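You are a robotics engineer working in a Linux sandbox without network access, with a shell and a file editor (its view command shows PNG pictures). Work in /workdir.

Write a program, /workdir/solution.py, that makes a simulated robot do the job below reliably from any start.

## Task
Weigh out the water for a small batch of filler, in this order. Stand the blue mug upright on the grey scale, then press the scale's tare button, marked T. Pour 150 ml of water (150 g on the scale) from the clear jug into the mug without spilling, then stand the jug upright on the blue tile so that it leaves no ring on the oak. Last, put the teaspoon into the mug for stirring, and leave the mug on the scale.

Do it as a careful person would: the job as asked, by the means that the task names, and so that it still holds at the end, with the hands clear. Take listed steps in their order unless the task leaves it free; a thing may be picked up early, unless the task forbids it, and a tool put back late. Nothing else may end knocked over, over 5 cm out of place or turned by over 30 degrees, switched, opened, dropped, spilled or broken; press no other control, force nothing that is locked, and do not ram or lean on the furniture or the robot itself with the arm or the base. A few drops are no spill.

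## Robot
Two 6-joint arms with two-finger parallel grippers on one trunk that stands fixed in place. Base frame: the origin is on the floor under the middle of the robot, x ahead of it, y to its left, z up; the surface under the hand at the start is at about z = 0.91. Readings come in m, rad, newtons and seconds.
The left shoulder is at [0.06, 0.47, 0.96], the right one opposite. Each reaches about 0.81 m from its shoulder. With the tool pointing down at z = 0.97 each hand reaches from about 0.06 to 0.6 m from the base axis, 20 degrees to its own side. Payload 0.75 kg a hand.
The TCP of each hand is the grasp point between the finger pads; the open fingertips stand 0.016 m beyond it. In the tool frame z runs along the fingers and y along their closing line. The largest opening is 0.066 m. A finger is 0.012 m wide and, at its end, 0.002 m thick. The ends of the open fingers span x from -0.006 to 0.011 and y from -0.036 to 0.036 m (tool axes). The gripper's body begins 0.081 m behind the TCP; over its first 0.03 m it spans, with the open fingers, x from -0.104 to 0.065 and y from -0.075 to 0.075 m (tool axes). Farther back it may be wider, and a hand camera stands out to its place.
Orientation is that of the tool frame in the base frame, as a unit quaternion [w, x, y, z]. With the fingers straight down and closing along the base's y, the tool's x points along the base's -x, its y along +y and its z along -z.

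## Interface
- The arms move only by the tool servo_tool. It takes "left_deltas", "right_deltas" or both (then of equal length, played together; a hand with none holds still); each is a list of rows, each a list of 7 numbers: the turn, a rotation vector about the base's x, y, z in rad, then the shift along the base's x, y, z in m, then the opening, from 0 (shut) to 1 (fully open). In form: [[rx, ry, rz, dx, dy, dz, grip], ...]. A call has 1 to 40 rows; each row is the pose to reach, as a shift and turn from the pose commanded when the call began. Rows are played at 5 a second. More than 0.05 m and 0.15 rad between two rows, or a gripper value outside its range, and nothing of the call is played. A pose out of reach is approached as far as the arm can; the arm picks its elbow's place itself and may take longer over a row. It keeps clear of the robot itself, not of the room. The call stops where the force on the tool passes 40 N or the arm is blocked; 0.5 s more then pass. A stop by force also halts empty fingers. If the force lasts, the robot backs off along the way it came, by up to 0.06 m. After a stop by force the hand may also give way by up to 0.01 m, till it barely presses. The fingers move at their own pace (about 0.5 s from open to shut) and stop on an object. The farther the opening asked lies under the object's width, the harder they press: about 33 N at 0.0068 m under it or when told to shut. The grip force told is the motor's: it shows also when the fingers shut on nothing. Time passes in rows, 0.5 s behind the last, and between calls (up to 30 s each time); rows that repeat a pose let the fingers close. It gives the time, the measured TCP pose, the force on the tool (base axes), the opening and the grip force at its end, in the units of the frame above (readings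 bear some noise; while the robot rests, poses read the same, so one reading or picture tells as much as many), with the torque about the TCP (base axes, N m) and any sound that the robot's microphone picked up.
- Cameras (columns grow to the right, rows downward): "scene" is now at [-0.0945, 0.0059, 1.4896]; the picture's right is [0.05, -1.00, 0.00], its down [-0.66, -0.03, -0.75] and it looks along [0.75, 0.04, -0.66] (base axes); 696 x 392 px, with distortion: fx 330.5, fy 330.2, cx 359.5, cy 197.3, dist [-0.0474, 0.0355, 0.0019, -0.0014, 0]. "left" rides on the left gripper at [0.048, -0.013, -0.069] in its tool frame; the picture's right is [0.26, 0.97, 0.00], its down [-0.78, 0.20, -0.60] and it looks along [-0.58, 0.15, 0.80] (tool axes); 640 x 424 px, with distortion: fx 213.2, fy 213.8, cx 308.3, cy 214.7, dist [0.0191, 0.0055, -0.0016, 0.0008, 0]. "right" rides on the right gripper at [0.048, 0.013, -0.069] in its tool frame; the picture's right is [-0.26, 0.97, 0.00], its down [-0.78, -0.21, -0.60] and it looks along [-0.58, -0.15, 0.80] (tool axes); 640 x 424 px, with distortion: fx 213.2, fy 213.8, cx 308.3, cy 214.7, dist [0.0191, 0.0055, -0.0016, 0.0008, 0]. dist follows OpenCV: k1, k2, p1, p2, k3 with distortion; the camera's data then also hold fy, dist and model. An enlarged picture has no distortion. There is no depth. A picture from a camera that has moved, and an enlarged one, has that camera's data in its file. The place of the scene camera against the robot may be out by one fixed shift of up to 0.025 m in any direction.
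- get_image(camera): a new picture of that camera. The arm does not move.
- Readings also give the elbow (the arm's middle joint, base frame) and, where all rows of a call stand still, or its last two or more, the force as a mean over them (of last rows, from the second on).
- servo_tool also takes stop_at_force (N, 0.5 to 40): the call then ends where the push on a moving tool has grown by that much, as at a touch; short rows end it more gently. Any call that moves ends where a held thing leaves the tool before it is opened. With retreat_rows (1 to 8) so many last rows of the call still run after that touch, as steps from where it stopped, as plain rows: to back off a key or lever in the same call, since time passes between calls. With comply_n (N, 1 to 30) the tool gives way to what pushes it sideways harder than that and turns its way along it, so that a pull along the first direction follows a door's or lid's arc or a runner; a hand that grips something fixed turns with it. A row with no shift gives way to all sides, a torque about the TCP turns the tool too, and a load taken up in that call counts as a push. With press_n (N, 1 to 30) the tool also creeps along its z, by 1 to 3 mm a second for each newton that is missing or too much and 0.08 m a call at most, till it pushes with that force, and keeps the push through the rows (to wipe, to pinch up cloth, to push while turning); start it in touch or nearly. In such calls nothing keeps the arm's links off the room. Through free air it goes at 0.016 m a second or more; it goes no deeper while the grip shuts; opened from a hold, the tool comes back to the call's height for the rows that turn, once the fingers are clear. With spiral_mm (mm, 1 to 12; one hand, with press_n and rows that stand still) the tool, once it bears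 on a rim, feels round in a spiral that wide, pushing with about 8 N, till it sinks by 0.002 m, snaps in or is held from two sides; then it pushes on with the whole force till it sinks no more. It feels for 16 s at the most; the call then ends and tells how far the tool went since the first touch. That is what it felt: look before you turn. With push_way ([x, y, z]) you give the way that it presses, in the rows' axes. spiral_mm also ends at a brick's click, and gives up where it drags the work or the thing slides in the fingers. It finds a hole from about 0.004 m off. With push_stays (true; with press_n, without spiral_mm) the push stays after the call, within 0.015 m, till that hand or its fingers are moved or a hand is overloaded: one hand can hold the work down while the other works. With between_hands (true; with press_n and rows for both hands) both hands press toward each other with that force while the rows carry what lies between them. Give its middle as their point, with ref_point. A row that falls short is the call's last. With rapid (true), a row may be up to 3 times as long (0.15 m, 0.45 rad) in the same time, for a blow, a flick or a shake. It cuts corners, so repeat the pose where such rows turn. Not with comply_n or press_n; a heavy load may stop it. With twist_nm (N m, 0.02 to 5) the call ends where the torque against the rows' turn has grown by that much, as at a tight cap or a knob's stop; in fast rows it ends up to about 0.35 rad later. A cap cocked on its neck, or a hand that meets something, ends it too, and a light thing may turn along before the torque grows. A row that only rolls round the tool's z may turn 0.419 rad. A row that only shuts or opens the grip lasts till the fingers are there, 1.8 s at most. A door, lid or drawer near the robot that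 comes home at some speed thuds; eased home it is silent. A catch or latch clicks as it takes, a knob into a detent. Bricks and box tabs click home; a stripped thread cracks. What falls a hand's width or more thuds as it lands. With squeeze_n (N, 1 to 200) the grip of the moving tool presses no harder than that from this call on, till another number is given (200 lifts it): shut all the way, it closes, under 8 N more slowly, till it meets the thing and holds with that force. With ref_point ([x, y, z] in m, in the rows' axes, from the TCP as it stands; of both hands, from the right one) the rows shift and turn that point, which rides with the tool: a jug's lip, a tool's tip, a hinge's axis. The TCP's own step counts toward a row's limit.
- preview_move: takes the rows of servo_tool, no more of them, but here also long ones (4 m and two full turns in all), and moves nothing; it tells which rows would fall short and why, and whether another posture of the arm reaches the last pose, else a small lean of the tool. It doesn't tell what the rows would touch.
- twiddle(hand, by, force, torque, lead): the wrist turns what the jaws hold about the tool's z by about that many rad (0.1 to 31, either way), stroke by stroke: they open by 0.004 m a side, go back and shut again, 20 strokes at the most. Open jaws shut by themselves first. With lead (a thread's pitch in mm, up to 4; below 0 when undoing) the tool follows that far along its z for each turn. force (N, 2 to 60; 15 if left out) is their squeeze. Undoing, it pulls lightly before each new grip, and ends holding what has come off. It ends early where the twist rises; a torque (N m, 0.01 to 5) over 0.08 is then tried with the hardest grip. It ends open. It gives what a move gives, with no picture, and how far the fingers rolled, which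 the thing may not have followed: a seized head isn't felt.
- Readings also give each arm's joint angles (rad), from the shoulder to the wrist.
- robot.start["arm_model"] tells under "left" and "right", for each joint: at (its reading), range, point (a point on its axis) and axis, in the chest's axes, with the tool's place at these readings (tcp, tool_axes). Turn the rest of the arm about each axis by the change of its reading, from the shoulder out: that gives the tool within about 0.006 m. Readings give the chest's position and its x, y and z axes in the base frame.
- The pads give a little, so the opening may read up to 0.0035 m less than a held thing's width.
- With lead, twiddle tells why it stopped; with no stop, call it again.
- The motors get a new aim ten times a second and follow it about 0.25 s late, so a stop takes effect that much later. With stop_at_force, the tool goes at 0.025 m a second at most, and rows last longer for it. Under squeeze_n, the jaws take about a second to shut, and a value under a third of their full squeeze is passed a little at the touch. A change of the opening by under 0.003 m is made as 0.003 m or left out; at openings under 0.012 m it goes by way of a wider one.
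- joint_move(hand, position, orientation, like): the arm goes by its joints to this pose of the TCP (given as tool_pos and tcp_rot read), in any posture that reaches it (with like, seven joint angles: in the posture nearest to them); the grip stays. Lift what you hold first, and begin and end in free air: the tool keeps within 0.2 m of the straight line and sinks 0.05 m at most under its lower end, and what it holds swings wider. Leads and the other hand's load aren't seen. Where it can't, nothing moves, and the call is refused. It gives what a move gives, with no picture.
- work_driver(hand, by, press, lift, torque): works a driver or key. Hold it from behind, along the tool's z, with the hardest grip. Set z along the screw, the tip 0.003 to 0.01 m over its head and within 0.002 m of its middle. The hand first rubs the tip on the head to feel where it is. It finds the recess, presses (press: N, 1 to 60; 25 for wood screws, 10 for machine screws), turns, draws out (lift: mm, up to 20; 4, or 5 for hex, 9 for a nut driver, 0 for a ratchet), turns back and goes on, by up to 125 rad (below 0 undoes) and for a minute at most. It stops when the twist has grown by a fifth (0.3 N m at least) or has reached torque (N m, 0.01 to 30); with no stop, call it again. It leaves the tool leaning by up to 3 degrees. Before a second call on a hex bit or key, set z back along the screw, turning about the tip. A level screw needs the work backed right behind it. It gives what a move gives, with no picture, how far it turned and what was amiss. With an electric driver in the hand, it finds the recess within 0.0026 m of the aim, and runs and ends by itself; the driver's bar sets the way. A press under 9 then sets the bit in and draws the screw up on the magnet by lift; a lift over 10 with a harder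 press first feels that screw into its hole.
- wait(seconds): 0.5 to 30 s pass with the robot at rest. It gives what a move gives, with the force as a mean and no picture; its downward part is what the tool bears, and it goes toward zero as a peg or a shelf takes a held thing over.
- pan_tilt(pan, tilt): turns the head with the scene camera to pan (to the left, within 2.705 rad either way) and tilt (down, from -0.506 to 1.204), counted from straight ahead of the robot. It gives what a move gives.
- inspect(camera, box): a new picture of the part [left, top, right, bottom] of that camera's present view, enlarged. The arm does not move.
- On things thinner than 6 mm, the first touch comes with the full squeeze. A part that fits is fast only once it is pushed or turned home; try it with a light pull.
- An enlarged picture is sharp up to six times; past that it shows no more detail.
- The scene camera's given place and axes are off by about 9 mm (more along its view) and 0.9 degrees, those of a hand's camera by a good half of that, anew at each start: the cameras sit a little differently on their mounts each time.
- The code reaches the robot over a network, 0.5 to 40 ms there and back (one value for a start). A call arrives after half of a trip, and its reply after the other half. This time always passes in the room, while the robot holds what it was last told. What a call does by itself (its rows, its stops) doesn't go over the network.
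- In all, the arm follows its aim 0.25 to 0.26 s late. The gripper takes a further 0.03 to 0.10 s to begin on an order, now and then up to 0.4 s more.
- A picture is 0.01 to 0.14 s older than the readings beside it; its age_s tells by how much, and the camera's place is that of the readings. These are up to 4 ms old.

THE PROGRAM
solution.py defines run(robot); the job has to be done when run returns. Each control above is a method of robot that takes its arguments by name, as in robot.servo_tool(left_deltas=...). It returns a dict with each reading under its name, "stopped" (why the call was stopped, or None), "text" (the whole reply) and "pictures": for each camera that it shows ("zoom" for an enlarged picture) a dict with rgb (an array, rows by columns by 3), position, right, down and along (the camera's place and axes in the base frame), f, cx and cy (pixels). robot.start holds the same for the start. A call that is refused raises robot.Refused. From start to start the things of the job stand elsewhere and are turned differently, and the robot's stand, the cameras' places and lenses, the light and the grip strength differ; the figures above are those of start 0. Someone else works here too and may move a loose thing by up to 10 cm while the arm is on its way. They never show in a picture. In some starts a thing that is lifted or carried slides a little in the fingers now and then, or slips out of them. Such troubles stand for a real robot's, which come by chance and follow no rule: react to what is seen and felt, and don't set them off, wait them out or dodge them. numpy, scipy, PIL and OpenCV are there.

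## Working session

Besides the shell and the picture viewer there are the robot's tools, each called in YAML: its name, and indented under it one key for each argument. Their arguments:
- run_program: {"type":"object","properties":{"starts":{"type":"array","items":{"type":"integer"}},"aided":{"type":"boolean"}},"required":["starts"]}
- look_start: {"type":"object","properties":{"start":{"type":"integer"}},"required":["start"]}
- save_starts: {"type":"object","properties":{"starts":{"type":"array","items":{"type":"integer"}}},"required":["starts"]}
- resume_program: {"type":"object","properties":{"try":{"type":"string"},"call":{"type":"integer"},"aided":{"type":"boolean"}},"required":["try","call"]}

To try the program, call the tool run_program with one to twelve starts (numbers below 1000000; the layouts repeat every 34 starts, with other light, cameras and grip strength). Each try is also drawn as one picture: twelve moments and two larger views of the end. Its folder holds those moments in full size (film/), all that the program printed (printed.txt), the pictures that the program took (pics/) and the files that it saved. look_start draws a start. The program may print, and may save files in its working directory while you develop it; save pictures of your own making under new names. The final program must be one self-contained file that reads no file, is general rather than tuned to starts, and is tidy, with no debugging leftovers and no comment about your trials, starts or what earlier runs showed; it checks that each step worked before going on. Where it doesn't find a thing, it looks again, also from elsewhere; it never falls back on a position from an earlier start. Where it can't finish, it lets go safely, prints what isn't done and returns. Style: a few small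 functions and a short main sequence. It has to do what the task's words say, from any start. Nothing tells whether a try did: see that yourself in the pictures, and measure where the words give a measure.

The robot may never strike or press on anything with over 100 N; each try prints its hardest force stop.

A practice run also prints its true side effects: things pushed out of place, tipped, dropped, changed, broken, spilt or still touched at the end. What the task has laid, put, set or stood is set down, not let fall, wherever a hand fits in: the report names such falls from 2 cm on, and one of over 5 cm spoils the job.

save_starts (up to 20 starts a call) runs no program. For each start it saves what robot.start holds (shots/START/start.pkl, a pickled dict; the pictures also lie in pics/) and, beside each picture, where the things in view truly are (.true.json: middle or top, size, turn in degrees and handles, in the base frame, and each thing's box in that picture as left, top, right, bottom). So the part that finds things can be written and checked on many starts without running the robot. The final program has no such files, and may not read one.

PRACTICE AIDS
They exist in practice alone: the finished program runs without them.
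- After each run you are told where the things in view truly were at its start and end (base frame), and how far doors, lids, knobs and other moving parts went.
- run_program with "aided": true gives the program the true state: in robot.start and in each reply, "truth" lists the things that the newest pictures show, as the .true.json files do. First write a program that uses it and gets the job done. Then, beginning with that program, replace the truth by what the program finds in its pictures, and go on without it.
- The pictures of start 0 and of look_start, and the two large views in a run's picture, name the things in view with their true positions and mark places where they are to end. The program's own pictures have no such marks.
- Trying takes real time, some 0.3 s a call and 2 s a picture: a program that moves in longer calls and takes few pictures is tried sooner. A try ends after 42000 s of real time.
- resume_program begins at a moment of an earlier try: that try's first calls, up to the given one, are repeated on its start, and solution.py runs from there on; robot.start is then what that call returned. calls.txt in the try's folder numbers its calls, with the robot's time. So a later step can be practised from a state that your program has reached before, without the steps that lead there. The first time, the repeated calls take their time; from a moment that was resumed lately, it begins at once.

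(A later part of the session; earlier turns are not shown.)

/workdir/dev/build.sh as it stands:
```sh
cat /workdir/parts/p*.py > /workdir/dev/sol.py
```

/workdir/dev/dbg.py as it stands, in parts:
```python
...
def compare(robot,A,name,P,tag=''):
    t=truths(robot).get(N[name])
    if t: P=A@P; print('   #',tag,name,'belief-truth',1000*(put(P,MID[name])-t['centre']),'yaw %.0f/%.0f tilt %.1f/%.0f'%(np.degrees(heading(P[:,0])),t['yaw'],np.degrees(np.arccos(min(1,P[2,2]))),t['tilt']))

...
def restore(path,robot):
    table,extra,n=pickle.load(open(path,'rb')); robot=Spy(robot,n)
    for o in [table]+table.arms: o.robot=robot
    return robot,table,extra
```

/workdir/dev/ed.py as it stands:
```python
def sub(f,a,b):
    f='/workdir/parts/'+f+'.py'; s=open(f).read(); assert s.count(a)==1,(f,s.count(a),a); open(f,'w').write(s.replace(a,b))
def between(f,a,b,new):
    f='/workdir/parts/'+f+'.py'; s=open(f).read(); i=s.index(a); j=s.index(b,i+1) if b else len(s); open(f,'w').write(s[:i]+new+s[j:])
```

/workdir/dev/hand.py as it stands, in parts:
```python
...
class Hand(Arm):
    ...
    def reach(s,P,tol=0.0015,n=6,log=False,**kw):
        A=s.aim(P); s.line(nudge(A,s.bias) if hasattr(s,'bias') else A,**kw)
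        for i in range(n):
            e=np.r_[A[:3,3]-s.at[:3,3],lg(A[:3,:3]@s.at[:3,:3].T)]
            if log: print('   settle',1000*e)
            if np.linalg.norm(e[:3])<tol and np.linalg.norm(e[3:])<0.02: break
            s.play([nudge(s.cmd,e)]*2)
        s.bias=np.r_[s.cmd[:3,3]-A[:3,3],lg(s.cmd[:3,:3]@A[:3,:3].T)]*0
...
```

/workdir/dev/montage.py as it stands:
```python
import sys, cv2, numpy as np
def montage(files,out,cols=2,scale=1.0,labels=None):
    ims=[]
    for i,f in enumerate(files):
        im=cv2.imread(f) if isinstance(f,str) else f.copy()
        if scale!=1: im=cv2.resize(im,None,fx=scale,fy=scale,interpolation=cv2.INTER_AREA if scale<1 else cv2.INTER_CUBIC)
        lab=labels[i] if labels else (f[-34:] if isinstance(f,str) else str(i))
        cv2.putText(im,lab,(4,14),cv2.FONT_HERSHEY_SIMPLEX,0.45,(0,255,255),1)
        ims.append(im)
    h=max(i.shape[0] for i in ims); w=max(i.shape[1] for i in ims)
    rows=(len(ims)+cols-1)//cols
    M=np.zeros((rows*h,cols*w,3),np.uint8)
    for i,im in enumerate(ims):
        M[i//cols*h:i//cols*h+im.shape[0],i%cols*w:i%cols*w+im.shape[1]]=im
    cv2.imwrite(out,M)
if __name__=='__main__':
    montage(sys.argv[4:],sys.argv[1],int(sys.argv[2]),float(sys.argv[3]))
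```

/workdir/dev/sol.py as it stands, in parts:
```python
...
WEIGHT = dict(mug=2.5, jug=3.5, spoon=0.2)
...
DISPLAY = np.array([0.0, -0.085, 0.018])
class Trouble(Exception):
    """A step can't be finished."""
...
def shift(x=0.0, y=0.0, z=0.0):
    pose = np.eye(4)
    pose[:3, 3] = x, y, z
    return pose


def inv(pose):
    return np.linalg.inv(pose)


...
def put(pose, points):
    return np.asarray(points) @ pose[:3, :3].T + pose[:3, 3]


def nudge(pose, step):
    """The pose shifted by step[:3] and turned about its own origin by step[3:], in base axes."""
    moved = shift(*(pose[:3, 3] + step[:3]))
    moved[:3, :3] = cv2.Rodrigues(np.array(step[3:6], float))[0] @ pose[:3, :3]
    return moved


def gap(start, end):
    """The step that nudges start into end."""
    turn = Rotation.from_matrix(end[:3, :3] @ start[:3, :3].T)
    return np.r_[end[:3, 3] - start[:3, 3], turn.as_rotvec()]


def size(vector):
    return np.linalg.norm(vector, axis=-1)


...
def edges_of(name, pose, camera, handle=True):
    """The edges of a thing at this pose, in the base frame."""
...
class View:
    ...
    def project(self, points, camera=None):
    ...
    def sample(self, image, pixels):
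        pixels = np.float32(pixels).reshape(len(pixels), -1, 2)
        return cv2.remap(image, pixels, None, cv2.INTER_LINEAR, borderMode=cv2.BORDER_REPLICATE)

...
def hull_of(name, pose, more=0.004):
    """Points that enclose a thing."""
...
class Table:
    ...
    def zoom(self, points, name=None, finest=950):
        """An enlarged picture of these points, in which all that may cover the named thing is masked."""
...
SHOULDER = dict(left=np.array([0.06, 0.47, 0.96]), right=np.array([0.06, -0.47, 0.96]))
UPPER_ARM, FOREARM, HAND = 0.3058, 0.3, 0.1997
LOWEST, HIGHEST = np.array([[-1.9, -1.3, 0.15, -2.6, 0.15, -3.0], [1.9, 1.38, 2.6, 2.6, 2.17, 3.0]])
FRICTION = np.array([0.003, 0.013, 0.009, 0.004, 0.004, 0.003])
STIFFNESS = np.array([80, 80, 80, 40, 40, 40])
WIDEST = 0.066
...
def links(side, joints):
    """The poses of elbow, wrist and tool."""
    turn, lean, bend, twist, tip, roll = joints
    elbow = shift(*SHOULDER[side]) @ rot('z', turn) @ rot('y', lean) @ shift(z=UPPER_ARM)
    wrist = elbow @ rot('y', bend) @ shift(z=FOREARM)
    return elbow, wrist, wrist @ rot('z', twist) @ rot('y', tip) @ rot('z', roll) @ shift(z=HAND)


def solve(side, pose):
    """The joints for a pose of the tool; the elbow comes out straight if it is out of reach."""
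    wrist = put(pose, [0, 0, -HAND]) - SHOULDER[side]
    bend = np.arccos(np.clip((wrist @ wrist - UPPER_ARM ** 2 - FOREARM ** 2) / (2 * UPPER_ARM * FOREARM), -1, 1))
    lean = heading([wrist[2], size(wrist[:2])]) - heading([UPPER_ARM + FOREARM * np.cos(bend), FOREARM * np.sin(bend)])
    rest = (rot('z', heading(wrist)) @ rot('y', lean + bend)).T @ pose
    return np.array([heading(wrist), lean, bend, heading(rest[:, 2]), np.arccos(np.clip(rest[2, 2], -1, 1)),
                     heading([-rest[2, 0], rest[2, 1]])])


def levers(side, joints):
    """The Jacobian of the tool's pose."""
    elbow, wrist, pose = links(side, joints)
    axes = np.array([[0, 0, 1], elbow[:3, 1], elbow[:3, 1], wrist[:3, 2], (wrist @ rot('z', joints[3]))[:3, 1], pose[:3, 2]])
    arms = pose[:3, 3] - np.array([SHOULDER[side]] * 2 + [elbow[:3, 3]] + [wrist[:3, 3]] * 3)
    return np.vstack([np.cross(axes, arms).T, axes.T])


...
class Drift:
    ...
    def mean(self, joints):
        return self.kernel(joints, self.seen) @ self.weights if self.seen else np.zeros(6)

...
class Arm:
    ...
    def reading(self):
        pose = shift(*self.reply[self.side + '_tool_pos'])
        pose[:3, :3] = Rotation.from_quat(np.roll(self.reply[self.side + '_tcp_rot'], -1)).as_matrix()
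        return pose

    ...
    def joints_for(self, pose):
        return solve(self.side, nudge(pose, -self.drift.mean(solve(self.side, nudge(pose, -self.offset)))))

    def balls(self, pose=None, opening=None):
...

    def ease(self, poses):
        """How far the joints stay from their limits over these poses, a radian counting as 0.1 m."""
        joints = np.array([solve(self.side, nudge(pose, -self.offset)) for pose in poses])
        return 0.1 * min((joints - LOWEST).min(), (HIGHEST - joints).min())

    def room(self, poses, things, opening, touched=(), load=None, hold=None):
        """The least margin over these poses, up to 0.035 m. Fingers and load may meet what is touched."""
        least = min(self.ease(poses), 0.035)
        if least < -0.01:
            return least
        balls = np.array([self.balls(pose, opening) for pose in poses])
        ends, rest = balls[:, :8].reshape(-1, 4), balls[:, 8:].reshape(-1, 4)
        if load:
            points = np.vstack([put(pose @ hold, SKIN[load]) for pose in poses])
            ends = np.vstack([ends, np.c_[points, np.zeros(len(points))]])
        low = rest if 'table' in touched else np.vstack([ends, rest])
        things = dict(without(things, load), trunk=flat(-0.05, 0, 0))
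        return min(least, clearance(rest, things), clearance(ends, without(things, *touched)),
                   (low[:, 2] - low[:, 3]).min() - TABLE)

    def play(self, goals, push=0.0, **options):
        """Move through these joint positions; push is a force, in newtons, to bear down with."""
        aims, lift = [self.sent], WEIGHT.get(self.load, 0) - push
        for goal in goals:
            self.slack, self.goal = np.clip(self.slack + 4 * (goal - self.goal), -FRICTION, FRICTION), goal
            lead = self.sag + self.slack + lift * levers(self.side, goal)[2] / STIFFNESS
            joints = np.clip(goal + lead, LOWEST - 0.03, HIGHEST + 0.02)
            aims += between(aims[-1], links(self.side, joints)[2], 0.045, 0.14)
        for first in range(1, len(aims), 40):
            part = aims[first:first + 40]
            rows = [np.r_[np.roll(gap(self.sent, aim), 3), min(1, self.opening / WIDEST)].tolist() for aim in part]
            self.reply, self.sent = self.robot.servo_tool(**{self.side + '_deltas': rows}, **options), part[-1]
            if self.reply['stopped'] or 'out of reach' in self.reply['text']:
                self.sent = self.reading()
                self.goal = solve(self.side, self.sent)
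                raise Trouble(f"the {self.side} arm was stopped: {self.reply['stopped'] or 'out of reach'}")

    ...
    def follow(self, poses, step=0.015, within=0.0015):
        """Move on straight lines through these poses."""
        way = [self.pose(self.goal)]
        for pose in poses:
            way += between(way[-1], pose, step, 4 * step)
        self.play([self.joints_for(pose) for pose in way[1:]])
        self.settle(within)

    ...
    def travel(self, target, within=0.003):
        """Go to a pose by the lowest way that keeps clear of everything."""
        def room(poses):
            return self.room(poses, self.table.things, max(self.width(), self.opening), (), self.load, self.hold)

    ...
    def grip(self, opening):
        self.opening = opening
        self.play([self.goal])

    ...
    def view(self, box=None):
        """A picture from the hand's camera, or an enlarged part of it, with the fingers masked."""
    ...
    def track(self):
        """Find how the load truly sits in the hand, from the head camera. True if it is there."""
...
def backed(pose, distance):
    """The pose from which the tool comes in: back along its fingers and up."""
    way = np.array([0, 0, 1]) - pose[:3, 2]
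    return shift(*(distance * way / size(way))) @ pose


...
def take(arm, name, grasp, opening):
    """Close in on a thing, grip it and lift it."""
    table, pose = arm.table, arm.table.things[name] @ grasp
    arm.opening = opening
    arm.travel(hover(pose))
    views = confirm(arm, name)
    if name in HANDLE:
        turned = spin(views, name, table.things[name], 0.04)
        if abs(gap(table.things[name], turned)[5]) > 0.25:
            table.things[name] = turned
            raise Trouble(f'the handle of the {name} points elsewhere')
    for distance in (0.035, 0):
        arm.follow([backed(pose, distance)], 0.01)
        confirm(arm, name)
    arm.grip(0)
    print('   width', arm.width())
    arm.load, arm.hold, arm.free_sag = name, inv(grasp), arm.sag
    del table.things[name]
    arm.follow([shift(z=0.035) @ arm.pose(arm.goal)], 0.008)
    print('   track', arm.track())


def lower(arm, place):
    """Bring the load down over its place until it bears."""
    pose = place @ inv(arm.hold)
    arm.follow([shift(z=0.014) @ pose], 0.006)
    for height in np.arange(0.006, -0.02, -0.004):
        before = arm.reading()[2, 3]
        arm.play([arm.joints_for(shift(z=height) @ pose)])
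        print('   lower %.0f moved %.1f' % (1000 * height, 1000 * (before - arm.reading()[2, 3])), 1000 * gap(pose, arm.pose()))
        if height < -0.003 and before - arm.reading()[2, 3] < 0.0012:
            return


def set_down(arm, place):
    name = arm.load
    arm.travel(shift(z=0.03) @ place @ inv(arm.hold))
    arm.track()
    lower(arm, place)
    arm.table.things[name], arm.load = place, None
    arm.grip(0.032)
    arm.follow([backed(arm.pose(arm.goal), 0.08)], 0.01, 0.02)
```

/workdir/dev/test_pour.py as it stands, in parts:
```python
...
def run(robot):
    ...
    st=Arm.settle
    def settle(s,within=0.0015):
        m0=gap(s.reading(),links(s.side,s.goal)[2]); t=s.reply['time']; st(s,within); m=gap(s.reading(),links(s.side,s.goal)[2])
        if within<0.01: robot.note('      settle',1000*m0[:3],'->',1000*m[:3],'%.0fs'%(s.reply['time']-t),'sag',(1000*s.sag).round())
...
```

resume_program:
  try: "012_start10"
  call: 46
  aided: true

```text
start 10: the program crashed; ended at 78 s after 10 calls; force stops 1, the hardest at 40 N; side effects: mug blue is still touched; picture: runs/013_start10/film.png
truly, at the start (base frame, m): mug middle [0.521, -0.221, 0.957], turned -173.0 degrees; batch scale middle [0.542, -0.028, 0.919], turned -77.0 degrees; batch scale tare button middle [0.471, -0.101, 0.929], slid to -0.0 (shut 0.0, open 0.002); gauging jug middle [0.4, 0.346, 0.97], turned 105.0 degrees; navy wall tile middle [0.577, 0.346, 0.914], turned 73.0 degrees; teaspoon middle [0.306, 0.04, 0.917], turned 175.0 degrees
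truly, at the end (base frame, m): mug middle [0.53, -0.02, 0.981], turned 128.0 degrees; batch scale middle [0.542, -0.028, 0.919], turned -77.0 degrees; batch scale tare button middle [0.471, -0.101, 0.929], slid to -0.0 (shut 0.0, open 0.002); gauging jug middle [0.4, 0.346, 0.97], turned 105.0 degrees; navy wall tile middle [0.577, 0.346, 0.914], turned 73.0 degrees; teaspoon middle [0.306, 0.04, 0.917], turned 175.0 degrees; filler powder pot middle [0.73, -0.058, 0.965], turned 90.0 degrees
truly, parts that move: batch scale tare button slides from 0 (shut) to 2 (open) mm: -0 at the start, -0 to -0 on the way, -0 at the end
Traceback (most recent call last):
  File "solution.py", line 12, in run
    set_down(R,place)
    ~~~~~~~~^^^^^^^^^
  File "/workdir/dev/sol.py", line 1035, in set_down
    lower(arm, place)
    ~~~~~^^^^^^^^^^^^
  File "/workdir/dev/sol.py", line 1022, in lower
    arm.follow([shift(z=0.014) @ pose], 0.006)
    ~~~~~~~~~~^^^^^^^^^^^^^^^^^^^^^^^^^^^^^^^^
  File "/workdir/dev/sol.py", line 760, in follow
    self.settle(within)
    ~~~~~~~~~~~^^^^^^^^
  File "/workdir/dev/sol.py", line 752, in settle
    self.play([self.goal])
    ~~~~~~~~~^^^^^^^^^^^^^
  File "solution.py", line 7, in play
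    try: pl(s,goals,push,**k)
         ~~^^^^^^^^^^^^^^^^^^
  File "/workdir/dev/sol.py", line 740, in play
    raise Trouble(f"the {self.side} arm was stopped: {self.reply['stopped'] or 'out of reach'}")
sol.Trouble: the right arm was stopped: stopped in row 1 (right hand): the force on the tool passed its limit at 40 N (the readings are from after the stop); the commanded pose is now the measured one
```

```bash
cd /workdir; cut -c1-260 runs/013_start10/log.txt | grep -v '^   time' | head -40; python3 - <<'EOF'
import pickle
s=pickle.load(open('shots/10/start.pkl','rb'))
for j in s['arm_model']['right'] if isinstance(s['arm_model']['right'],list) else s['arm_model']['right'].items(): print(str(j)[:900])
EOF
```

```text
47 servo_tool t70.4 r n22 p[ 570.7  -58.2 1055. ] F[-18.6 -17.3  -9.6] w5.3
   goal [ 752.  941.  429. -265. 1151.  480.] sent [ 751.  910.  426. -279. 1139.  489.] read [ 755.  914.  451. -279. 1134.  483.] J [ 754.  719.  646. -279. 1136.  482.]
48 servo_tool t71.1 r n1 p[ 571.5  -56.9 1050. ] F[-24.9 -23.7 -13.4] w5.3
   goal [ 752.  941.  429. -265. 1151.  480.] sent [ 749.  934.  389. -259. 1162.  480.] read [ 752.  929.  436. -266. 1141.  479.] J [ 752.  735.  627. -265. 1147.  476.]
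49 servo_tool t71.8 r n1 p[ 572.1  -56.9 1047.3] F[-11.1 -11.3  -5.8] w5.3
   goal [ 752.  941.  429. -265. 1151.  480.] sent [ 749.  945.  383. -258. 1171.  480.] read [ 752.  939.  424. -266. 1151.  479.] J [ 752.  740.  625. -265. 1147.  478.]
50 servo_tool t72.5 r n1 p[ 571.2  -58.1 1040.2] F[-10.   -9.   -4.9] w5.3
   goal [ 752.  941.  429. -265. 1151.  480.] sent [ 749.  947.  401. -258. 1172.  480.] read [ 752.  944.  430. -266. 1160.  482.] J [ 752.  749.  625. -265. 1161.  482.]
51 servo_tool t73.3 r n1 p[ 572.7  -56.4 1040.9] F[17.  16.7  3.5] w5.3
   goal [ 752.  941.  429. -265. 1151.  480.] sent [ 749.  921.  401. -257. 1156.  478.] read [ 752.  945.  431. -266. 1145.  480.] J [ 752.  749.  628. -265. 1147.  480.]
52 servo_tool t74.2 r n1 p[ 571.8  -56.7 1039.2] F[14.5 13.9  1. ] w5.3
   goal [ 752.  941.  429. -265. 1151.  480.] sent [ 749.  917.  401. -257. 1169.  477.] read [ 751.  944.  436. -263. 1148.  475.] J [ 752.  749.  632. -264. 1148.  475.]
53 inspect scene
54 servo_tool t76.0 r n6 p[ 561.7  -65.2 1018.7] F[16.2 13.1 28. ] w5.3
   goal [ 750. 1161.    0. -219. 1457.  400.] sent [ 747. 1164.  120. -209. 1476.  397.] read [ 747. 1059.  233. -225. 1385.  416.] J [ 747.  864.  428. -225. 1388.  415.]
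55 servo_tool t77.2 r n2 p[552.6 -67.7 995.1] F[-13.  -15.6  26. ] w5.3
   goal [ 750. 1161.    0. -219. 1457.  400.] sent [ 753. 1244.  120. -203. 1541.  382.] read [ 750. 1119.  171. -210. 1480.  415.] J [ 750.  918.  375. -211. 1477.  415.]
56 servo_tool t78.1 r n1 p[552.8 -65.7 995.2] F[-7.9 -7.2 -3.7] w4.9 STOP stopped in row 1 (right hand): the force on the tool passed its limit at 40 N (the readings are from after the stop); the commanded pose is now the measured one
   goal [ 754. 1110.  191. -215. 1460.  409.] sent [ 754. 1110.  191. -215. 1460.  409.] read [ 754. 1110.  191. -215. 1460.  409.] J [ 754.  915.  384. -215. 1463.  408.]
('at', [-0.00035, -0.3365, 0.0, 1.58371, -0.0014, 1.90066, 0.00209])
('range', [[-3.05433, 3.05433], [-1.81514, 1.22173], [0.0, 0.0], [0.03491, 3.10669], [-3.05433, 3.05433], [-1.8326, 2.19911], [-3.05433, 3.05433]])
('point', [[0.06, -0.47, -0.0481], [0.06, -0.47, 0.0], [0.06, -0.47, 0.0], [0.0172, -0.47, 0.3028], [0.2068, -0.47, 0.3664], [0.3016, -0.4701, 0.3982], [0.3009, -0.4702, 0.2935]])
('axis', [[0.0, 0.0, 1.0], [0.0003, 1.0, 0.0], [0.0, 0.0, 0.0], [0.0003, 1.0, 0.0], [0.9481, -0.0003, 0.3179], [0.0007, 1.0, -0.0013], [-0.0064, -0.0012, -1.0]])
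('slides', [False, False, False, False, False, False, False])
('tcp', [0.3004, -0.4703, 0.1985])
('tool_axes', [[-1.0, 0.0036, 0.0056], [0.0036, 1.0, -0.0013], [-0.0056, -0.0013, -1.0]])
```

```bash
cd /workdir; cat >> dev/dbg.py <<'EOF'
def overlay(view,items,fn,scale=1):
    im=cv2.resize(view.rgb,None,fx=scale,fy=scale)[...,::-1].copy()
    for (name,pose),c in zip(items,[(0,255,0),(0,0,255),(255,0,255),(0,255,255)]*3):
        e=edges_of(name,pose,view.camera); e=e[e[:,2]<5]
        for p in view.project(e[:,:3]): cv2.circle(im,(int((p[0]+.5)*scale),int((p[1]+.5)*scale)),1,c,-1)
    m=cv2.resize(view.mask,im.shape[1::-1],interpolation=0)>0; im[m]=im[m]*0.6+np.array([0,40,0])
    cv2.imwrite(fn,im)
EOF
cat > solution.py <<'EOF'
import sys; sys.path.insert(0,'/workdir/dev')
from dbg import *
def run(robot):
    robot,table,(A,place)=restore('/workdir/runs/012_start10/ck_lifted.pkl',robot); L,R=table.arms
    R.travel(shift(z=0.03) @ place @ inv(R.hold))
    compare(robot,A,'mug',R.pose()@R.hold,'before'); g=R.pose()@R.hold; h=R.hold
    print(R.track(), 1000*gap(g,R.pose()@R.hold)); compare(robot,A,'mug',R.pose()@R.hold,'after')
    v=table.zoom(hull_of('mug',g,0.04)); overlay(v,[('mug',g),('mug',R.pose()@R.hold)],'o.png',2)
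    v=R.view(); overlay(v,[('mug',g),('mug',R.pose()@R.hold)],'o2.png',1)
    pickle.dump((v,table.zoom(hull_of('mug',g,0.04)),g,R.pose()),open('v.pkl','wb'))
EOF
```

```text
(no output)
```

resume_program:
  try: "012_start10"
  call: 46
  aided: true

```text
start 10: the program ran to its end; ended at 71 s after 8 calls; force stops 0; side effects: mug blue is still touched; picture: runs/014_start10/film.png
truly, at the start (base frame, m): mug middle [0.521, -0.221, 0.957], turned -173.0 degrees; batch scale middle [0.542, -0.028, 0.919], turned -77.0 degrees; batch scale tare button middle [0.471, -0.101, 0.929], slid to -0.0 (shut 0.0, open 0.002); gauging jug middle [0.4, 0.346, 0.97], turned 105.0 degrees; navy wall tile middle [0.577, 0.346, 0.914], turned 73.0 degrees; teaspoon middle [0.306, 0.04, 0.917], turned 175.0 degrees
truly, at the end (base frame, m): mug middle [0.549, -0.011, 1.003], turned 127.0 degrees; batch scale middle [0.542, -0.028, 0.919], turned -77.0 degrees; batch scale tare button middle [0.471, -0.101, 0.929], slid to -0.0 (shut 0.0, open 0.002); gauging jug middle [0.4, 0.346, 0.97], turned 105.0 degrees; navy wall tile middle [0.577, 0.346, 0.914], turned 73.0 degrees; teaspoon middle [0.306, 0.04, 0.917], turned 175.0 degrees; filler powder pot middle [0.73, -0.058, 0.965], turned 90.0 degrees
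truly, parts that move: batch scale tare button slides from 0 (shut) to 2 (open) mm: -0 at the start, -0 to -0 on the way, -0 at the end
   # before mug belief-truth [-4.9  0.7  4. ] yaw 126/127 tilt 0.4/1
True [  7.3  -0.5  -2.8  21.3 -28.9   7. ]
   # after mug belief-truth [ 0.9 -0.8  1.2] yaw 127/127 tilt 2.4/1
```

```bash
cd /workdir; python3 dev/montage.py dev/m1.png 2 1 runs/014_start10/o.png runs/014_start10/o2.png
```

```text
(no output)
```

View /workdir/dev/m1.png

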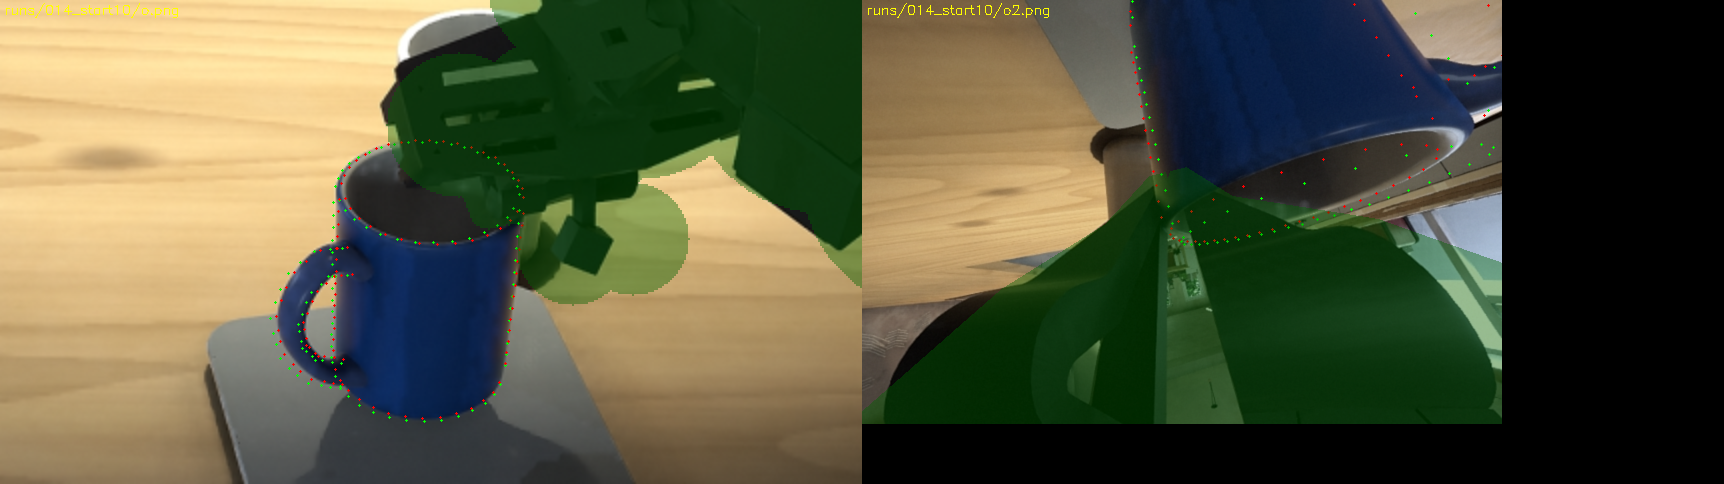

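```bash
cd /workdir; python3 - <<'EOF'
import sys; sys.path.insert(0,'dev')
from ed import *
sub('p4','''LOWEST, HIGHEST = np.array([[-1.9, -1.3, 0.15, -2.6, 0.15, -3.0], [1.9, 1.38, 2.6, 2.6, 2.17, 3.0]])''',
'''LOWEST, HIGHEST = np.array([[-1.9, -1.3, 0.0, -2.6, 0.15, -3.0], [1.9, 1.38, 2.6, 2.6, 2.17, 3.0]])
REACH = 0.6''')
sub('p4','''def solve(side, pose):
    """The joints for a pose of the tool; the elbow comes out straight if it is out of reach."""
    wrist = put(pose, [0, 0, -HAND]) - SHOULDER[side]
    bend = np.arccos(np.clip((wrist @ wrist - UPPER_ARM ** 2 - FOREARM ** 2) / (2 * UPPER_ARM * FOREARM), -1, 1))
''','''def wrist_of(side, pose):
    return put(pose, [0, 0, -HAND]) - SHOULDER[side]


def solve(side, pose, reach=UPPER_ARM + FOREARM):
    """The joints for a pose of the tool, or for the nearest that keeps the wrist within reach."""
    wrist = wrist_of(side, pose)
    stretch = min(size(wrist), reach) ** 2 - UPPER_ARM ** 2 - FOREARM ** 2
    bend = np.arccos(np.clip(stretch / (2 * UPPER_ARM * FOREARM), -1, 1))
''')
sub('p5','''        return solve(self.side, nudge(pose, -self.drift.mean(solve(self.side, nudge(pose, -self.offset)))))
''','''        rough = solve(self.side, nudge(pose, -self.offset), REACH)
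        return solve(self.side, nudge(pose, -self.drift.mean(rough)), REACH)
''')
between('p5','    def ease(self, poses):','    def room(','''    def ease(self, poses):
        """How far these poses lie within the arm's reach and its joints' limits, a radian counting as 0.1 m."""
        poses = [nudge(pose, -self.offset) for pose in poses]
        joints = np.array([solve(self.side, pose, REACH) for pose in poses])
        spare = REACH - max(size(wrist_of(self.side, pose)) for pose in poses)
        return min(spare, 0.1 * np.delete(np.minimum(joints - LOWEST, HIGHEST - joints), 2, 1).min(),
                   0.1 * (HIGHEST - joints)[:, 2].min())

''')
between('p5','    def play(self','    def settle(','''    def play(self, goals, push=0.0):
        """Move through these joint positions; push is a force, in newtons, to bear down with."""
        aims, lift = [self.sent], WEIGHT.get(self.load, 0) - push
        for goal in goals:
            self.slack, self.goal = np.clip(self.slack + 4 * (goal - self.goal), -FRICTION, FRICTION), goal
            lead = self.sag + self.slack + lift * levers(self.side, goal)[2] / STIFFNESS
            joints = np.clip(goal + lead, LOWEST - 0.03, HIGHEST + 0.02)
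            aims += between(aims[-1], links(self.side, joints)[2], 0.045, 0.14)
        for first in range(1, len(aims), 40):
            part = aims[first:first + 40]
            rows = [np.r_[np.roll(gap(self.sent, aim), 3), min(1, self.opening / WIDEST)].tolist() for aim in part]
            self.reply, self.sent = self.robot.servo_tool(**{self.side + '_deltas': rows}), part[-1]
            if self.reply['stopped'] or 'out of reach' in self.reply['text']:
                self.sent = self.reading()
                self.relax()
                raise Trouble(f"the {self.side} arm was stopped: {self.reply['stopped'] or 'out of reach'}")

    def relax(self):
        """Take the place where the arm is as its goal."""
        self.goal, self.slack = solve(self.side, self.reading()), np.zeros(6)

''')
between('p7','def lower(arm','','''def lower(arm, place):
    """Bring the load down over its place until it bears."""
    pose = place @ inv(arm.hold)
    arm.follow([shift(z=0.014) @ pose], 0.006)
    for height in np.arange(0.006, -0.02, -0.004):
        before = arm.reading()[2, 3]
        arm.play([arm.joints_for(shift(z=height) @ pose)])
        print('   lower %.0f moved %.1f' % (1000 * height, 1000 * (before - arm.reading()[2, 3])), 1000 * gap(pose, arm.pose()))
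        if height < -0.003 and before - arm.reading()[2, 3] < 0.0012:
            return


def release(arm, opening):
    arm.load = None
    arm.relax()
    arm.grip(opening)
    arm.follow([backed(arm.pose(), 0.07)], 0.01, 0.03)


def set_down(arm, place):
    name = arm.load
    arm.travel(shift(z=0.03) @ place @ inv(arm.hold))
    arm.track()
    lower(arm, place)
    arm.table.things[name] = place
    release(arm, 0.032)
''')
sub('p7',"arm.load, arm.hold, arm.free_sag = name, inv(grasp), arm.sag","arm.load, arm.hold = name, inv(grasp)")
EOF
sh dev/build.sh; cat dev/t18.py; cat dev/lay.py; cd dev; python3 lay.py
```

```text
import sys; sys.path.insert(0,'/workdir/dev')
from sol import *
import sol, time, pickle
from lay import layout
class Dummy(Arm):
    def __init__(s,side,table):
        s.side,s.table=side,table; s.drift,s.offset=Drift(side),np.zeros(6); s.load=None; s.hold=np.eye(4)
class Tb: pass
def top(options):
    o=[e for e in options if e[0]>0.002]
    return max(o,key=lambda e:e[0]+e[1]) if o else (-1,0,None)
def pit(P): return np.degrees(np.arcsin(-P[2,2]))
def one(s):
    t=Tb(); t.things=T=layout(s); T['cup']=flat(T['scale'][0,3]+0.19,T['scale'][1,3]-0.09,0); L,R=Dummy('left',t),Dummy('right',t); t0=time.time(); out='%2d'%s
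    pl=mug_places(T['scale']); m,_,p=top(transfers(R,'mug','rim',pl,'scale')); m2,_,p2=top(transfers(R,'mug','handle',pl,'scale'))
    out+=' spot%s mug %2.0f p%2.0f (h %2.0f)'%((1000*(inv(T['scale'])@pl[0][0])[:2,3]).round(),1000*m,pit(p[1]) if p else 0,1000*max(m2,0))
    T['mug']=p[3] if p else pl[0][0]
    m,_,p=top(presses([L,R],T)); out+=' tare %2.0f %s p%2.0f'%(1000*m,p[0].side[0] if p else '-',pit(p[1]) if p else 0)
    out+=' jug'
    for g,o,me in grasps('jug','handle'):
        out+=' (%2.0f %2.0f %2.0f)'%tuple(1000*max(0,x) for x in(pick_room(L,'jug',g,o),top(pours(L,inv(g)))[0],top(tile_places(L,inv(g)))[0]))
    T['jug']=top(tile_places(L,inv(grasps('jug','handle')[0][0])))[2]
    o=[]
    for a in(L,R):
        for g,op,me in grasps('spoon','stem'):
            m=pick_room(a,'spoon',g,op)
            if m>0.002: d=top(dips(a,inv(g))); o.append((min(m,d[0]),me+d[1],(a,g,d[2])))
    m,_,p=top(o); out+=' spoon %2.0f %s p%2.0f p%2.0f'%(1000*m,p[0].side[0],pit(p[1]),pit(p[2])) if p else ' spoon none'
    print(out,'%.0fs'%(time.time()-t0),flush=True)
if __name__=='__main__':
    from multiprocessing import Pool
    Pool(2).map(one,range(20),1)
import sys; sys.path.insert(0,'/workdir/dev')
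import json,glob,numpy as np
from vis import truepose
NAMES={'mug':'mug','batch scale':'scale','gauging jug':'jug','navy wall tile':'tile','teaspoon':'spoon'}
def layout(s):
    d=json.load(open(f'/workdir/shots/{s}/pics/000_scene.true.json'))
    d=d if isinstance(d,list) else d.get('things',d)
    return {NAMES[t['name']]:truepose(t) for t in d if t['name'] in NAMES}
if __name__=='__main__':
    for s in range(20):
        L=layout(s); print(s,' '.join('%s(%.2f %.2f %4d)'%(k,*L[k][:2,3],np.degrees(np.arctan2(L[k][1,0],L[k][0,0]))) for k in('mug','scale','jug','tile','spoon') if k in L))
0 mug(0.47 -0.31  163) scale(0.54 -0.04  100) jug(0.41 0.19 -172) tile(0.63 0.23   17) spoon(0.32 -0.02  156)
1 mug(0.73 -0.33  -58) scale(0.65 -0.11  -82) jug(0.49 0.12  154) tile(0.74 0.16  -83) spoon(0.44 -0.23 -125)
2 mug(0.40 -0.12    1) scale(0.54 0.10 -172) jug(0.42 0.36  119) tile(0.63 0.31 -140) spoon(0.28 0.07  -68)
3 mug(0.50 -0.20 -142) scale(0.58 0.01  -90) jug(0.44 0.21 -123) tile(0.68 0.25  -96) spoon(0.34 -0.09  -54)
4 mug(0.60 -0.26   90) scale(0.65 -0.01   -6) jug(0.53 0.30  152) tile(0.72 0.35  -38) spoon(0.45 0.07  -69)
5 mug(0.41 -0.19 -171) scale(0.58 0.01  -90) jug(0.55 0.20 -129) tile(0.66 0.34 -172) spoon(0.36 -0.05   51)
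6 mug(0.33 -0.17  173) scale(0.46 0.10  -90) jug(0.28 0.34  -46) tile(0.54 0.27 -170) spoon(0.30 0.10   76)
7 mug(0.47 -0.26  -44) scale(0.54 -0.00  -89) jug(0.39 0.18  155) tile(0.60 0.27   38) spoon(0.34 0.04   97)
8 mug(0.49 -0.19   86) scale(0.63 0.01  -90) jug(0.45 0.17   52) tile(0.67 0.28  -18) spoon(0.39 -0.03   78)
9 mug(0.55 -0.10    1) scale(0.56 0.09 -158) jug(0.38 0.36   88) tile(0.68 0.33   -4) spoon(0.32 0.06  145)
10 mug(0.54 -0.22 -173) scale(0.54 -0.03  -77) jug(0.41 0.32  105) tile(0.58 0.35   73) spoon(0.31 0.04  175)
11 mug(0.49 -0.15 -171) scale(0.57 0.04  106) jug(0.37 0.24   55) tile(0.69 0.28  -87) spoon(0.34 -0.00  123)
12 mug(0.56 -0.24 -139) scale(0.58 -0.03  163) jug(0.42 0.33  134) tile(0.76 0.26    1) spoon(0.41 -0.07  118)
13 mug(0.60 -0.35   26) scale(0.54 -0.10    6) jug(0.49 0.18  -31) tile(0.68 0.16 -180) spoon(0.39 -0.17  112)
14 mug(0.38 -0.22 -115) scale(0.53 -0.04    8) jug(0.33 0.15  150) tile(0.61 0.27   88) spoon(0.38 -0.08  -96)
15 mug(0.46 -0.36   90) scale(0.44 -0.09    6) jug(0.34 0.15  -51) tile(0.64 0.17  151) spoon(0.29 -0.16   87)
16 mug(0.52 -0.29  -45) scale(0.54 -0.02  -88) jug(0.43 0.18 -168) tile(0.61 0.21   71) spoon(0.36 -0.22   73)
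17 mug(0.66 -0.36   56) scale(0.61 -0.10  -90) jug(0.45 0.09 -165) tile(0.76 0.18  162) spoon(0.45 -0.26 -100)
18 mug(0.61 -0.31  135) scale(0.64 0.05  -20) jug(0.44 0.28   83) tile(0.75 0.33   23) spoon(0.42 0.10   56)
19 mug(0.46 -0.43  116) scale(0.54 -0.17 -104) jug(0.35 0.07   -9) tile(0.64 0.01   -8) spoon(0.33 -0.35  100)
```

```bash
cd /workdir/dev; python3 t18.py | sort -n; cp test_pour.py ../solution.py
```

```text
 0 spot[-0. 14.] mug 32 p46 (h 35) tare 18 l p45 jug ( 0 31 35) ( 0 31 35) (24 31 34) (35 20 35) spoon 15 r p80 p-10 2s
 1 spot[-35. -14.] mug -1000 p 0 (h  0) tare 35 r p67 jug (20 19 35) (17  0 35) (29  0 29) (35  0  0) spoon 27 r p90 p-0 1s
 2 spot[35. 56.] mug 15 p46 (h  0) tare 35 l p89 jug (35 35 35) (35 35 35) (35 35 35) (35 33 35) spoon 31 l p90 p14 2s
 3 spot[ 21. -14.] mug 14 p46 (h 30) tare 33 r p60 jug ( 0 31 35) ( 3 31 35) ( 6 31 35) (10 17 35) spoon 27 r p90 p-0 1s
 4 spot[-35. -14.] mug -1000 p 0 (h  0) tare 17 r p37 jug (11 31 35) ( 8 31 35) (20 13 35) (35  0 35) spoon 21 l p80 p 3 1s
 5 spot[ 28. -14.] mug 15 p46 (h 35) tare 31 r p60 jug ( 0 31 35) ( 0 31 35) ( 0 31 35) ( 0 15 35) spoon 29 r p90 p14 1s
 6 spot[21.  7.] mug 14 p46 (h  0) tare 35 l p67 jug ( 0 31 35) ( 0 31 35) ( 0 31 35) ( 0 31 35) spoon 21 l p90 p-0 2s
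 7 spot[ 0. 14.] mug 14 p46 (h  0) tare 35 r p67 jug (24 31 35) (31 31 35) (35 31 35) (35 31 35) spoon 30 r p69 p14 2s
 8 spot[ 28. -14.] mug -1000 p 0 (h  0) tare 30 r p60 jug ( 0 31 35) ( 0 31 35) ( 0  9 35) ( 0  0 35) spoon 31 r p80 p-4 1s
 9 spot[35. 56.] mug  3 p46 (h  0) tare 35 l p82 jug (28 34 35) (32 34 35) (35 35 35) (35 34 35) spoon 25 l p90 p-0 1s
10 spot[ 0. 14.] mug 25 p46 (h 35) tare 34 r p74 jug (35 31 35) (35 31 35) (35 31 35) (35 17 35) spoon 15 l p90 p-0 1s
11 spot[-14.  35.] mug 13 p46 (h 35) tare 35 l p45 jug (10 31 35) (15 31 35) (20 31 35) (25 31 35) spoon 15 r p80 p10 1s
12 spot[ 0. 14.] mug 20 p46 (h 35) tare 35 l p60 jug (23 31 35) (31 31 35) (35 22 35) (35  0 32) spoon 21 r p80 p10 1s
13 spot[-0. 14.] mug 33 p57 (h  0) tare 35 r p52 jug ( 0 31 35) ( 0 31 35) ( 0 16 35) ( 0  0 34) spoon 30 r p80 p17 1s
14 spot[-0. 14.] mug 32 p46 (h 35) tare 35 r p52 jug (24 31 35) (35 31 35) (35 31 35) (35 31 35) spoon 14 r p80 p-10 2s
15 spot[ 0. 14.] mug 35 p69 (h  0) tare 35 r p60 jug ( 0 31 35) ( 0 31 35) ( 0 31 35) ( 0 31 35) spoon 30 r p80 p17 2s
16 spot[ 0. 14.] mug 29 p46 (h  0) tare 35 r p74 jug ( 0 31 35) ( 6 31 35) (35 31 35) (35 24 35) spoon 30 r p80 p17 2s
17 spot[-35. -14.] mug 18 p46 (h  0) tare 34 r p74 jug ( 0 31 35) ( 9 20 33) (32  0 35) (35  0  9) spoon 30 r p80 p17 1s
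18 spot[-35. -14.] mug -1000 p 0 (h 30) tare 22 r p37 jug (35 31 35) (35 31 35) (35 31 35) (35 30 35) spoon 18 l p80 p-10 1s
19 spot[-35. -14.] mug 35 p57 (h 35) tare 35 r p74 jug ( 0 31 35) ( 0 17 35) ( 0  0 35) ( 0  0 12) spoon 30 r p80 p17 2s
```

run_program:
  starts: [10]
  aided: true

```text
start 10: the program ran to its end; ended at 224 s after 224 calls; force stops 0; side effects: none; picture: runs/015_start10/film.png
truly, at the start (base frame, m): mug middle [0.521, -0.221, 0.957], turned -173.0 degrees; batch scale middle [0.542, -0.028, 0.919], turned -77.0 degrees; batch scale tare button middle [0.471, -0.101, 0.929], slid to -0.0 (shut 0.0, open 0.002); gauging jug middle [0.4, 0.346, 0.97], turned 105.0 degrees; navy wall tile middle [0.577, 0.346, 0.914], turned 73.0 degrees; teaspoon middle [0.306, 0.04, 0.917], turned 175.0 degrees
truly, at the end (base frame, m): mug middle [0.543, -0.009, 0.975], turned 126.0 degrees; batch scale middle [0.542, -0.028, 0.919], turned -77.0 degrees; batch scale tare button middle [0.471, -0.101, 0.929], slid to -0.0 (shut 0.0, open 0.002); gauging jug middle [0.567, 0.352, 0.978], turned 154.0 degrees; navy wall tile middle [0.577, 0.346, 0.914], turned 73.0 degrees; teaspoon middle [0.306, 0.04, 0.917], turned 175.0 degrees
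truly, parts that move: batch scale tare button slides from 0 (shut) to 2 (open) mm: -0 at the start, -0 to 2 on the way, -0 at the end
   confirm mug [0.56, 0.64] 2
   confirm mug [0.56, 0.88] 2
   confirm mug [0.62] 1
   width 0.0077
   track True
   # lifted mug belief-truth [-3.6 -2.5  4.2] yaw -177/-176 tilt 5.4/6
   lower 6 moved 12.1 [-1.1  0.4  1.7 -8.2 10.2 -0.4]
   lower 2 moved 0.3 [-0.6  0.6  1.4 -5.1  2.4 -0.6]
   lower -2 moved 0.2 [-0.6  0.5  1.3 -0.6 -1.5  0.2]
   lower -6 moved -0.1 [-0.2  0.7  1.4  1.9 -5.6  0.5]
   # placed mug belief-truth [ 1.  -1.7  0.5] yaw 126/126 tilt 0.0/0
push 0 [ 0.2 -0.9 -2.1 -2.   7.1  3.4] [14.6, 11.9, 7.0] 0.0008 []
push 2 [ 0.1 -1.1 -3.4 -2.   7.   3.2] [18.6, 13.9, 11.0] 0.002 []
   confirm jug [0.55, 0.55] 2
   confirm jug [0.56, 0.36] 2
   confirm jug [0.58, 0.56] 2
   width 0.0056
   track True
   # lifted jug belief-truth [-11.   -5.   10.4] yaw 102/106 tilt 3.9/4
way 0.7995360820340285 -1.57
   # before jug belief-truth [-9.8  2.2 13.8] yaw 136/139 tilt 34.4/31
True
   # after jug belief-truth [-16.3   0.7  11.5] yaw 142/139 tilt 29.9/31
   # before jug belief-truth [-13.3   5.4  16. ] yaw 136/135 tilt 48.3/48
True
   # after jug belief-truth [-16.9   1.3  12.2] yaw 140/135 tilt 46.0/48
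   # before jug belief-truth [-15.2   3.   16.1] yaw 136/132 tilt 60.4/61
True
   # after jug belief-truth [-13.7   0.   10.7] yaw 135/132 tilt 60.5/61
   # before jug belief-truth [-12.3   2.   10.7] yaw 136/134 tilt 72.1/73
True
   # after jug belief-truth [-10.6  -0.1   8.6] yaw 136/134 tilt 72.3/73
   lower 6 moved 7.7 [ -0.2  -1.    6.9 -11.9   2.2  -6.7]
   lower 2 moved 0.6 [  0.7  -1.2   6.4 -15.3  -6.3  -4.2]
   lower -2 moved 0.3 [  0.8  -1.    6.2 -19.7 -14.5  -0.1]
   lower -6 moved 0.3 [  1.5  -0.3   5.9 -20.4 -23.8   1.7]
   # placed jug belief-truth [-12.2   4.7   0. ] yaw 156/154 tilt 0.0/0
```

```bash
cd /workdir; cat > dev/t21.py <<'EOF'
from dbg import *
sh=pickle.load(open(sys.argv[1],'rb')); ims=[]
for tag,v,P in sh:
    u,w=np.meshgrid(np.linspace(-.036,.036,216),np.linspace(.017,-.017,102))
    px=v.project(put(P,DISPLAY+np.stack([u,w,0*u],-1)))
    im=v.sample(v.rgb,px)[...,::-1].copy(); cv2.putText(im,tag,(2,12),0,.45,(0,255,255),1); ims.append(im)
while len(ims)%7: ims.append(ims[0]*0)
cv2.imwrite('/workdir/dev/m1.png',np.vstack([np.hstack(ims[i:i+7]) for i in range(0,len(ims),7)]))
EOF
cd dev; python3 t21.py ../runs/015_start10/shots.pkl; fc-list | grep -i -E "bold" | head
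```

```text
bash: fc-list: command not found
```

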